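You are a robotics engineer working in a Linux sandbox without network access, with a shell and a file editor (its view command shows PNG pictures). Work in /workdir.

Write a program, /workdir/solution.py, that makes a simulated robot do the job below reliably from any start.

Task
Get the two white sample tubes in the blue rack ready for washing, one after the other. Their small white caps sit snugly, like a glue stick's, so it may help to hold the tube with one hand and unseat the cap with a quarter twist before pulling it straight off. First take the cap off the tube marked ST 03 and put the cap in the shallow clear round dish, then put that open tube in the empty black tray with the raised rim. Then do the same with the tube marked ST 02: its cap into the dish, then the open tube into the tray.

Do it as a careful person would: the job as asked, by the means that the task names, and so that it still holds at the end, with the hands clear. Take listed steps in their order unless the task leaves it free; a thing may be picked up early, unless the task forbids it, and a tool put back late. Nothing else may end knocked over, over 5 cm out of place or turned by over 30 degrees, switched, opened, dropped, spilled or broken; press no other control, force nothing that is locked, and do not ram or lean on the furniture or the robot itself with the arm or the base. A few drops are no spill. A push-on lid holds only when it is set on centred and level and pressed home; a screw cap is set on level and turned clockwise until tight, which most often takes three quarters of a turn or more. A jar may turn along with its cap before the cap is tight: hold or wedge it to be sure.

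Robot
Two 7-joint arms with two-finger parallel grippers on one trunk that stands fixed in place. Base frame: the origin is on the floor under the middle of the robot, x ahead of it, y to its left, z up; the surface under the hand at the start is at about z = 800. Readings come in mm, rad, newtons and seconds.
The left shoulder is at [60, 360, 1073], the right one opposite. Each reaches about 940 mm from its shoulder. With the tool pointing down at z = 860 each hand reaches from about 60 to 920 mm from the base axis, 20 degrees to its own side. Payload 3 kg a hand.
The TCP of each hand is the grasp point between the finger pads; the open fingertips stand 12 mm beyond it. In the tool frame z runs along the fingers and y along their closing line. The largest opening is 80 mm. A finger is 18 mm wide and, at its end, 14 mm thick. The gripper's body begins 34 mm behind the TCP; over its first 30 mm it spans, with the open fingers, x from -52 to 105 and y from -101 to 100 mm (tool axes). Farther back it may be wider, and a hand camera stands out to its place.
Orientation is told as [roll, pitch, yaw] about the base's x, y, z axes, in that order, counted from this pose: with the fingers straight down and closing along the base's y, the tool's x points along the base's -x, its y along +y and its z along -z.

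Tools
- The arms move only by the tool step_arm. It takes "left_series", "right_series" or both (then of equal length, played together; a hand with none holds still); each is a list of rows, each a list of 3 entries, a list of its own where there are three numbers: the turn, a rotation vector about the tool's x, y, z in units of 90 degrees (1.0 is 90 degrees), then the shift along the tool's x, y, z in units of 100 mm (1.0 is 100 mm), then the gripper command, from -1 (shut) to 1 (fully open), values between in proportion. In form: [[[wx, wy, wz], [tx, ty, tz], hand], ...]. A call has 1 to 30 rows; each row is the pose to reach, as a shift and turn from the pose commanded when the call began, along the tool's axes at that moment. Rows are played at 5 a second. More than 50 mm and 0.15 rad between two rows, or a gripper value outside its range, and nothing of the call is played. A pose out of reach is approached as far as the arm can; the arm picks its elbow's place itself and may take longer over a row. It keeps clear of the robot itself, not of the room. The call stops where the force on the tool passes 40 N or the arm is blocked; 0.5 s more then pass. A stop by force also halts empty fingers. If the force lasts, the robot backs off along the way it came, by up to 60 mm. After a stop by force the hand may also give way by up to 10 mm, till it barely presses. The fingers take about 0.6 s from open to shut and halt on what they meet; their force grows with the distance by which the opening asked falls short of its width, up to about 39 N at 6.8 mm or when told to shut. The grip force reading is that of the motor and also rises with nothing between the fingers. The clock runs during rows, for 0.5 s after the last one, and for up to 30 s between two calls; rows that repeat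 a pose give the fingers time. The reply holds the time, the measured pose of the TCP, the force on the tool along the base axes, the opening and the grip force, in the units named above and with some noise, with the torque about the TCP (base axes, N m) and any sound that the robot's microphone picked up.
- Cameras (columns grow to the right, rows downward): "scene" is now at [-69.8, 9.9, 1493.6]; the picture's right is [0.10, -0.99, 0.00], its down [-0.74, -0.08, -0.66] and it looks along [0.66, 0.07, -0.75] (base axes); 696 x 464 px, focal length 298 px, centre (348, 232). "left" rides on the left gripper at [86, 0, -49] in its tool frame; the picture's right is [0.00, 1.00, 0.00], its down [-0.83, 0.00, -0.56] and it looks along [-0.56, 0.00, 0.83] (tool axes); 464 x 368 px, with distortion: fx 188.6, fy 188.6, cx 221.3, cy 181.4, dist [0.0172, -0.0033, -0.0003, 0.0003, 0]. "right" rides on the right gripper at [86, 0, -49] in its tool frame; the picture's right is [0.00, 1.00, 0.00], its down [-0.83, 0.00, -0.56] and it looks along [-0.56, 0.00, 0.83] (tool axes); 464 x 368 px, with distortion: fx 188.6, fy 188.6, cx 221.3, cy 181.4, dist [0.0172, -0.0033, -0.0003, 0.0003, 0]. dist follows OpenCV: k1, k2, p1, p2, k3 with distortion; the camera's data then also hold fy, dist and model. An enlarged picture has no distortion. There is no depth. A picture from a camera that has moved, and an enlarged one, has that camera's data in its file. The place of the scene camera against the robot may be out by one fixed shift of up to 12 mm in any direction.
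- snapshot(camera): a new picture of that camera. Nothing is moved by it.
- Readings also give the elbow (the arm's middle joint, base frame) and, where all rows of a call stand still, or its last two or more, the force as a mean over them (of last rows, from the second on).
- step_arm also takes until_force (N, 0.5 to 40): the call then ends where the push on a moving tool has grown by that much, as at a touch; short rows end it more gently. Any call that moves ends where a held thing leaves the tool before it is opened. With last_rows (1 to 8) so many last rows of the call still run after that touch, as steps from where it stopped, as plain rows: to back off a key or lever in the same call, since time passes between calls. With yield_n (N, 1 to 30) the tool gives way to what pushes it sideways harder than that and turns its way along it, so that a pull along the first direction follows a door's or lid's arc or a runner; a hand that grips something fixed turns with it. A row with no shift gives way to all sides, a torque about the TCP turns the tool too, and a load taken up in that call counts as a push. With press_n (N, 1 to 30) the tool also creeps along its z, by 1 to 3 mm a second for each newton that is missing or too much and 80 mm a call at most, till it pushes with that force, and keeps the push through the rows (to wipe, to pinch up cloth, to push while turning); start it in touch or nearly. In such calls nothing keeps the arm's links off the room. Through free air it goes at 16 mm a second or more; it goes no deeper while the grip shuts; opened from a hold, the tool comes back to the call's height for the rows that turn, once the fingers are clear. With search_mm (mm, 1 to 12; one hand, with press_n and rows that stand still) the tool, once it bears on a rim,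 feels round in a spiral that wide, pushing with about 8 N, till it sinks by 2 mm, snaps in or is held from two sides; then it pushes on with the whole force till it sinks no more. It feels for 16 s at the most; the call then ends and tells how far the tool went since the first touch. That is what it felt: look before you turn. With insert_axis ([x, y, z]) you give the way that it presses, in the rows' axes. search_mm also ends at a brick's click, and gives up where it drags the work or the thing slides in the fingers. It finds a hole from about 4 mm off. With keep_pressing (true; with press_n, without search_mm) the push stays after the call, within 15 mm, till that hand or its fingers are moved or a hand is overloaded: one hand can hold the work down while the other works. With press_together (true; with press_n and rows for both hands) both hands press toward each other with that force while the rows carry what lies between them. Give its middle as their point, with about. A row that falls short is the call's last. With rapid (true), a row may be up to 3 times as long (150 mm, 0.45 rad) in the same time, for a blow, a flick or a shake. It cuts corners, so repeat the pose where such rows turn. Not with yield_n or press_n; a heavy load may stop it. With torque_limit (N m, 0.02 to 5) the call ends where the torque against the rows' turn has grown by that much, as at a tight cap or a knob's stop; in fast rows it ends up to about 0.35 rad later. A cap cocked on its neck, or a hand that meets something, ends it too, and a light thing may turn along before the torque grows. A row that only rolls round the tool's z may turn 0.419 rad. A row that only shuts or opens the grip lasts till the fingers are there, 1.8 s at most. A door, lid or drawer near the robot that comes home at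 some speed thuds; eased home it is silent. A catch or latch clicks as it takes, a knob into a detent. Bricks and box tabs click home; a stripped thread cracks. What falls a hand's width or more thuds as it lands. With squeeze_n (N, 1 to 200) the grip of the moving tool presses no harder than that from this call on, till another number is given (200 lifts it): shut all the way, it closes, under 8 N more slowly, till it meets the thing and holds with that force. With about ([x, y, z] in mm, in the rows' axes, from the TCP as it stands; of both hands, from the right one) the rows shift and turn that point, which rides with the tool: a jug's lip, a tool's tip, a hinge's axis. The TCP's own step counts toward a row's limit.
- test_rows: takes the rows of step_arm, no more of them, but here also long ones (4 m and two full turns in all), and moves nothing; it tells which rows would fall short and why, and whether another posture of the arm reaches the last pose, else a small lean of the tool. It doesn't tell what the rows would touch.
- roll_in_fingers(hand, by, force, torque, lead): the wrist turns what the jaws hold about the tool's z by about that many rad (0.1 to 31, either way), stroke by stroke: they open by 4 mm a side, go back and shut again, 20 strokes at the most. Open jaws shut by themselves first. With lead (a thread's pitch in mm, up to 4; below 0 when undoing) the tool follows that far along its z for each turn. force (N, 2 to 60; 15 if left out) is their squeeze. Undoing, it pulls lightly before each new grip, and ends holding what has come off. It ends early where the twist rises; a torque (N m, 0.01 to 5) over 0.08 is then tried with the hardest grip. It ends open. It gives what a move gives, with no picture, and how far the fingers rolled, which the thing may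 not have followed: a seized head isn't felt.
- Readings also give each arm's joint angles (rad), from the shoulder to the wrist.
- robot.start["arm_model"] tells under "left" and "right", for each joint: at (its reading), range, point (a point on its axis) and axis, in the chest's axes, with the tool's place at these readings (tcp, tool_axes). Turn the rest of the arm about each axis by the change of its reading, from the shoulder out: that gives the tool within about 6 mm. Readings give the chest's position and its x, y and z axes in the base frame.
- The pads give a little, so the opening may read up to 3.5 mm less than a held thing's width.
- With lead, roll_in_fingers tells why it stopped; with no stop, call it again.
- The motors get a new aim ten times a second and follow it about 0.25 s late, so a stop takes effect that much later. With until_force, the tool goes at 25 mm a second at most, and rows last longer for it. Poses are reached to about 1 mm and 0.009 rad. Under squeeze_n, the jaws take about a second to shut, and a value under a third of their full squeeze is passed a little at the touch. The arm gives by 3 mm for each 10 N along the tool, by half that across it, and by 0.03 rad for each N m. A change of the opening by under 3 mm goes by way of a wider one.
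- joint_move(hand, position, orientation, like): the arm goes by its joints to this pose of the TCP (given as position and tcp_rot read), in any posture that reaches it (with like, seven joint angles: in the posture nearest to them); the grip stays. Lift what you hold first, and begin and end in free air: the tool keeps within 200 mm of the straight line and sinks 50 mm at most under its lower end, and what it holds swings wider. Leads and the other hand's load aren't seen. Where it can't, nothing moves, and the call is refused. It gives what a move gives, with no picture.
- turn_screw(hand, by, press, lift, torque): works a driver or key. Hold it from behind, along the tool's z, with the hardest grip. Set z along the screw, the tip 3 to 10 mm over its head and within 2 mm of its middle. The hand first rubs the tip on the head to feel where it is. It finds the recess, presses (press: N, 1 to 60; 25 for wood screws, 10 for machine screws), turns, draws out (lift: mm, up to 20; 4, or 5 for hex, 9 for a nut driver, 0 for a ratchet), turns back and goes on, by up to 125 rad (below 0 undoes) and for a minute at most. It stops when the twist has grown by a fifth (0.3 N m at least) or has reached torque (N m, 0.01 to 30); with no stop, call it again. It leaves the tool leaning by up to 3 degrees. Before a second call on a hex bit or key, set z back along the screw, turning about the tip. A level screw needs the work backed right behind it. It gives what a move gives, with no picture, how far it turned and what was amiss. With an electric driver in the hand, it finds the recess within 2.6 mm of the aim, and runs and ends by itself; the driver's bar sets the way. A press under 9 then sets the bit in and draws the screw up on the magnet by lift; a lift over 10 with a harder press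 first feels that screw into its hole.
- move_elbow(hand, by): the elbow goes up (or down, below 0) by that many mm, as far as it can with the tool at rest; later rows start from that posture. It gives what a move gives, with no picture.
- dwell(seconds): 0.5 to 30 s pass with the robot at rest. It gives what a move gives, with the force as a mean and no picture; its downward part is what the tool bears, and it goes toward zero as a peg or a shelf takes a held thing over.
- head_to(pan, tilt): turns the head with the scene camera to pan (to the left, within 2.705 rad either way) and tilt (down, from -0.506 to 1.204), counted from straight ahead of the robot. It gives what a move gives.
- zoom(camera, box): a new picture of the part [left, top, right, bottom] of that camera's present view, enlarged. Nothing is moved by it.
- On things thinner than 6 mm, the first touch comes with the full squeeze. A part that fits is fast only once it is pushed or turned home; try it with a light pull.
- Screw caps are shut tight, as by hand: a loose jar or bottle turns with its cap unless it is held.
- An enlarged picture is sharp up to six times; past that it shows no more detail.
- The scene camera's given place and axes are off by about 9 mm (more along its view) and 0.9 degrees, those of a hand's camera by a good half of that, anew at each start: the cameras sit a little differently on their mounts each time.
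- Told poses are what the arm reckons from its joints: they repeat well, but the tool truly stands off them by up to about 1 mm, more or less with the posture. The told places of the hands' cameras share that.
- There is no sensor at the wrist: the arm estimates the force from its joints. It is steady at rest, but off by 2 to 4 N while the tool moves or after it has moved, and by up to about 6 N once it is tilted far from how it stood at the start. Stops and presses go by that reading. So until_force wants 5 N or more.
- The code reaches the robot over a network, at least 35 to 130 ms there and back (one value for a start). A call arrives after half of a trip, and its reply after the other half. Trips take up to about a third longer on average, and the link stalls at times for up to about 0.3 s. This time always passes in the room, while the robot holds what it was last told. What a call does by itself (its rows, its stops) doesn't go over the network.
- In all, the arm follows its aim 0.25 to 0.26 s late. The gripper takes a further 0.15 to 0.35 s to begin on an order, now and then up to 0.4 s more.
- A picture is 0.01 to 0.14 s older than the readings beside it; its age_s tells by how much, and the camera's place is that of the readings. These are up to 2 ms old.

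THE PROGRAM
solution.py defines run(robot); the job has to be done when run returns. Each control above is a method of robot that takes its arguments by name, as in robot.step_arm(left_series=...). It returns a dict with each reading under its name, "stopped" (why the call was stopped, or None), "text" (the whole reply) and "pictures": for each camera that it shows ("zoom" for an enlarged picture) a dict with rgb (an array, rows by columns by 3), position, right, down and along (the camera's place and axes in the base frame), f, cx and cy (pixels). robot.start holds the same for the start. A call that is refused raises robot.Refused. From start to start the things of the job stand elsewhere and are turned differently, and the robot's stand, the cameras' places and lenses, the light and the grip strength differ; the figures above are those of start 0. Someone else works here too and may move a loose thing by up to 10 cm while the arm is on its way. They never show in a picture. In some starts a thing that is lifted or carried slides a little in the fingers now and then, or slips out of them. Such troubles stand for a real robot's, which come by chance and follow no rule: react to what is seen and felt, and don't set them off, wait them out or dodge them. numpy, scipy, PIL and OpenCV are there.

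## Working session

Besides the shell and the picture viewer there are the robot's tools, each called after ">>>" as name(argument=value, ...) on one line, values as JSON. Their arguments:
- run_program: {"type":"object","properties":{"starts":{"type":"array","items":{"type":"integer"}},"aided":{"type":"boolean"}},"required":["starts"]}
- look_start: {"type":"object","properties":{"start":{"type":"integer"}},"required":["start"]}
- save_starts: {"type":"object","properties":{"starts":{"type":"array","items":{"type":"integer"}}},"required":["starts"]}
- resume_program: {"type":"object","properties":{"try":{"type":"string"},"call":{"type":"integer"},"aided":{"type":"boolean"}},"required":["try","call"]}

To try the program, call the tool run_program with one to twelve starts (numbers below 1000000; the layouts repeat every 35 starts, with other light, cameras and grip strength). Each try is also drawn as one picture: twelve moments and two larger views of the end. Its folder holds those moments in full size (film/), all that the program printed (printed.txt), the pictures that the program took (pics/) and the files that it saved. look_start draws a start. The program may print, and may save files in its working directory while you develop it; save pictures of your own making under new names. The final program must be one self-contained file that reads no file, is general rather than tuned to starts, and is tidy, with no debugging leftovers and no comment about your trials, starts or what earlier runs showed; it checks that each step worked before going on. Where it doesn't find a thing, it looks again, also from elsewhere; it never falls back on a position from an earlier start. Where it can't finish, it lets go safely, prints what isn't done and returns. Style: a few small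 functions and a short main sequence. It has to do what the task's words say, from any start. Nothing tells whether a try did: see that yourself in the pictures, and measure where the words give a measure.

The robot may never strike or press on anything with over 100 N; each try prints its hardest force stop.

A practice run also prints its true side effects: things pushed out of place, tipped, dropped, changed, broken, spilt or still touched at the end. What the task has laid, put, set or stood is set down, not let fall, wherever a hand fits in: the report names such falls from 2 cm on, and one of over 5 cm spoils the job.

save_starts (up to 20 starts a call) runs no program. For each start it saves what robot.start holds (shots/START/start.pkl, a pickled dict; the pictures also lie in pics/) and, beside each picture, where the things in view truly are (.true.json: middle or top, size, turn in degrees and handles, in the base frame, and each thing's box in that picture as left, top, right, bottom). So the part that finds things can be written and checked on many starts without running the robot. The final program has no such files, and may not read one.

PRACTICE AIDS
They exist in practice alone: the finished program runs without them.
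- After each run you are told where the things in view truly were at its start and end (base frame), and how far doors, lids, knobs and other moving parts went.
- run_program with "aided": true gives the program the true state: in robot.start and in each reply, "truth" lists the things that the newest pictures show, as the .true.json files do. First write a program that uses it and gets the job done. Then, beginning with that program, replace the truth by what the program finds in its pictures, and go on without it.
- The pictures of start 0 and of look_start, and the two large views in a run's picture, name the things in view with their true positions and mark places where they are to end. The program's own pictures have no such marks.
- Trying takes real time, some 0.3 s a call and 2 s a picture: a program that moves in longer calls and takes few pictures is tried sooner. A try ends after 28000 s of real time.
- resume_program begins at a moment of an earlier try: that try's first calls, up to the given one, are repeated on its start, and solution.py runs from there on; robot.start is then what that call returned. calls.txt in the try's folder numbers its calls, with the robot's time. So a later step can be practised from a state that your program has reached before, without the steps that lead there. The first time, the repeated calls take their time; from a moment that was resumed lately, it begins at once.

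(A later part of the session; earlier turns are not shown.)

View /workdir/v/order.png

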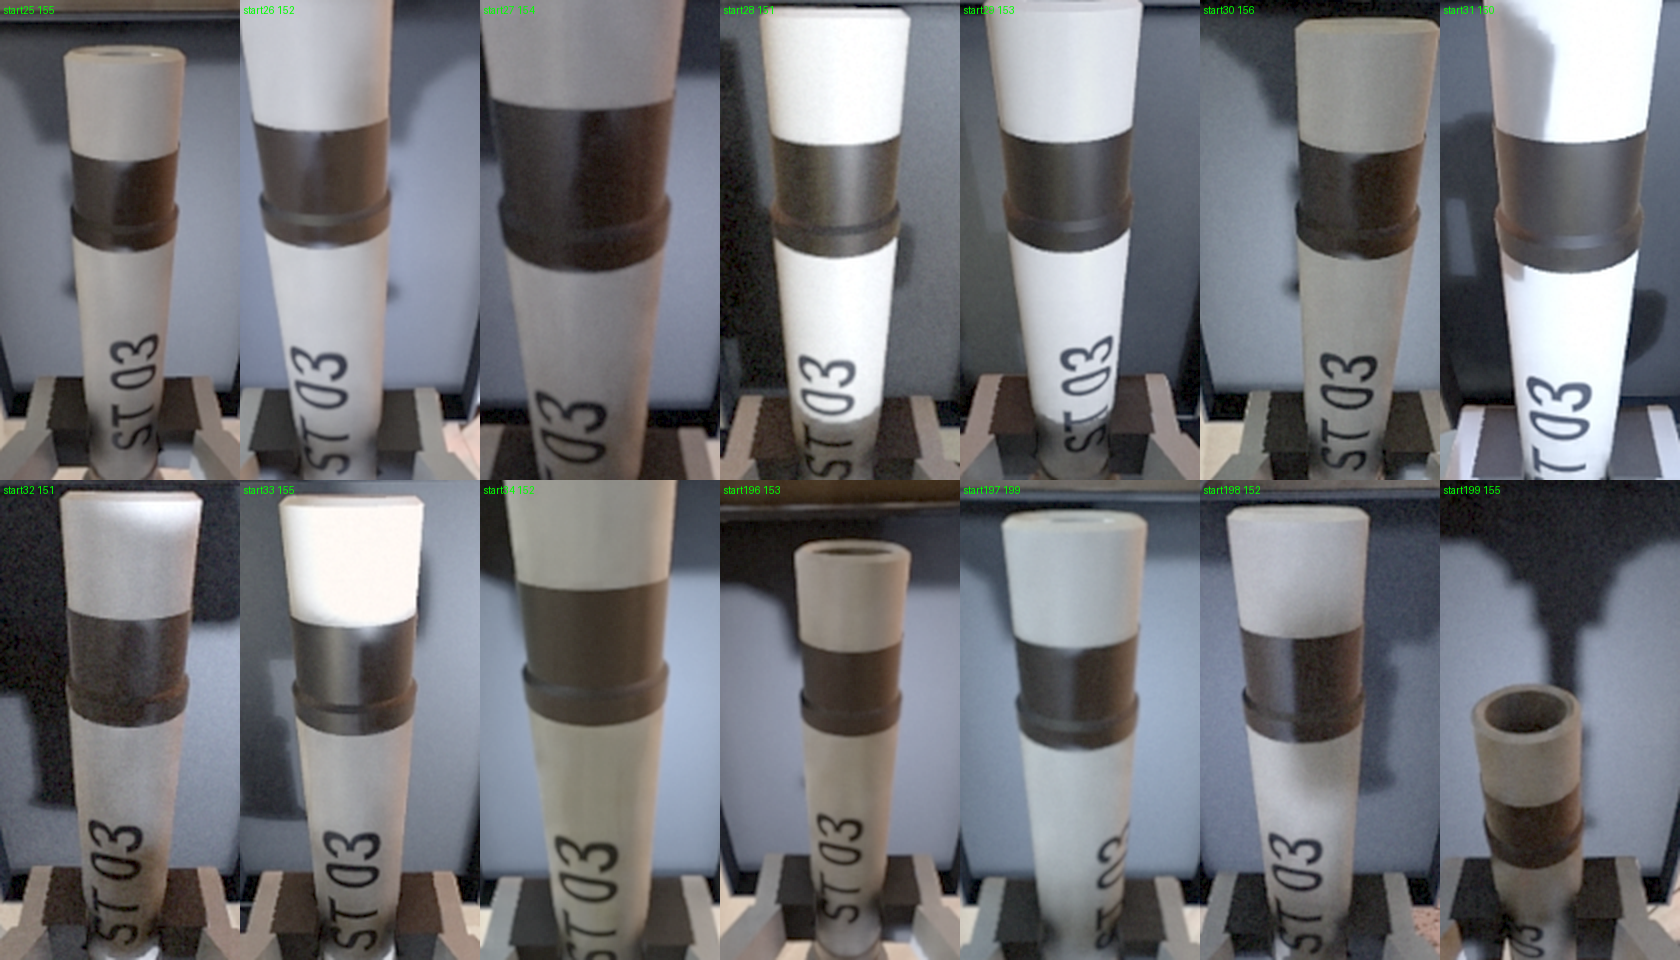

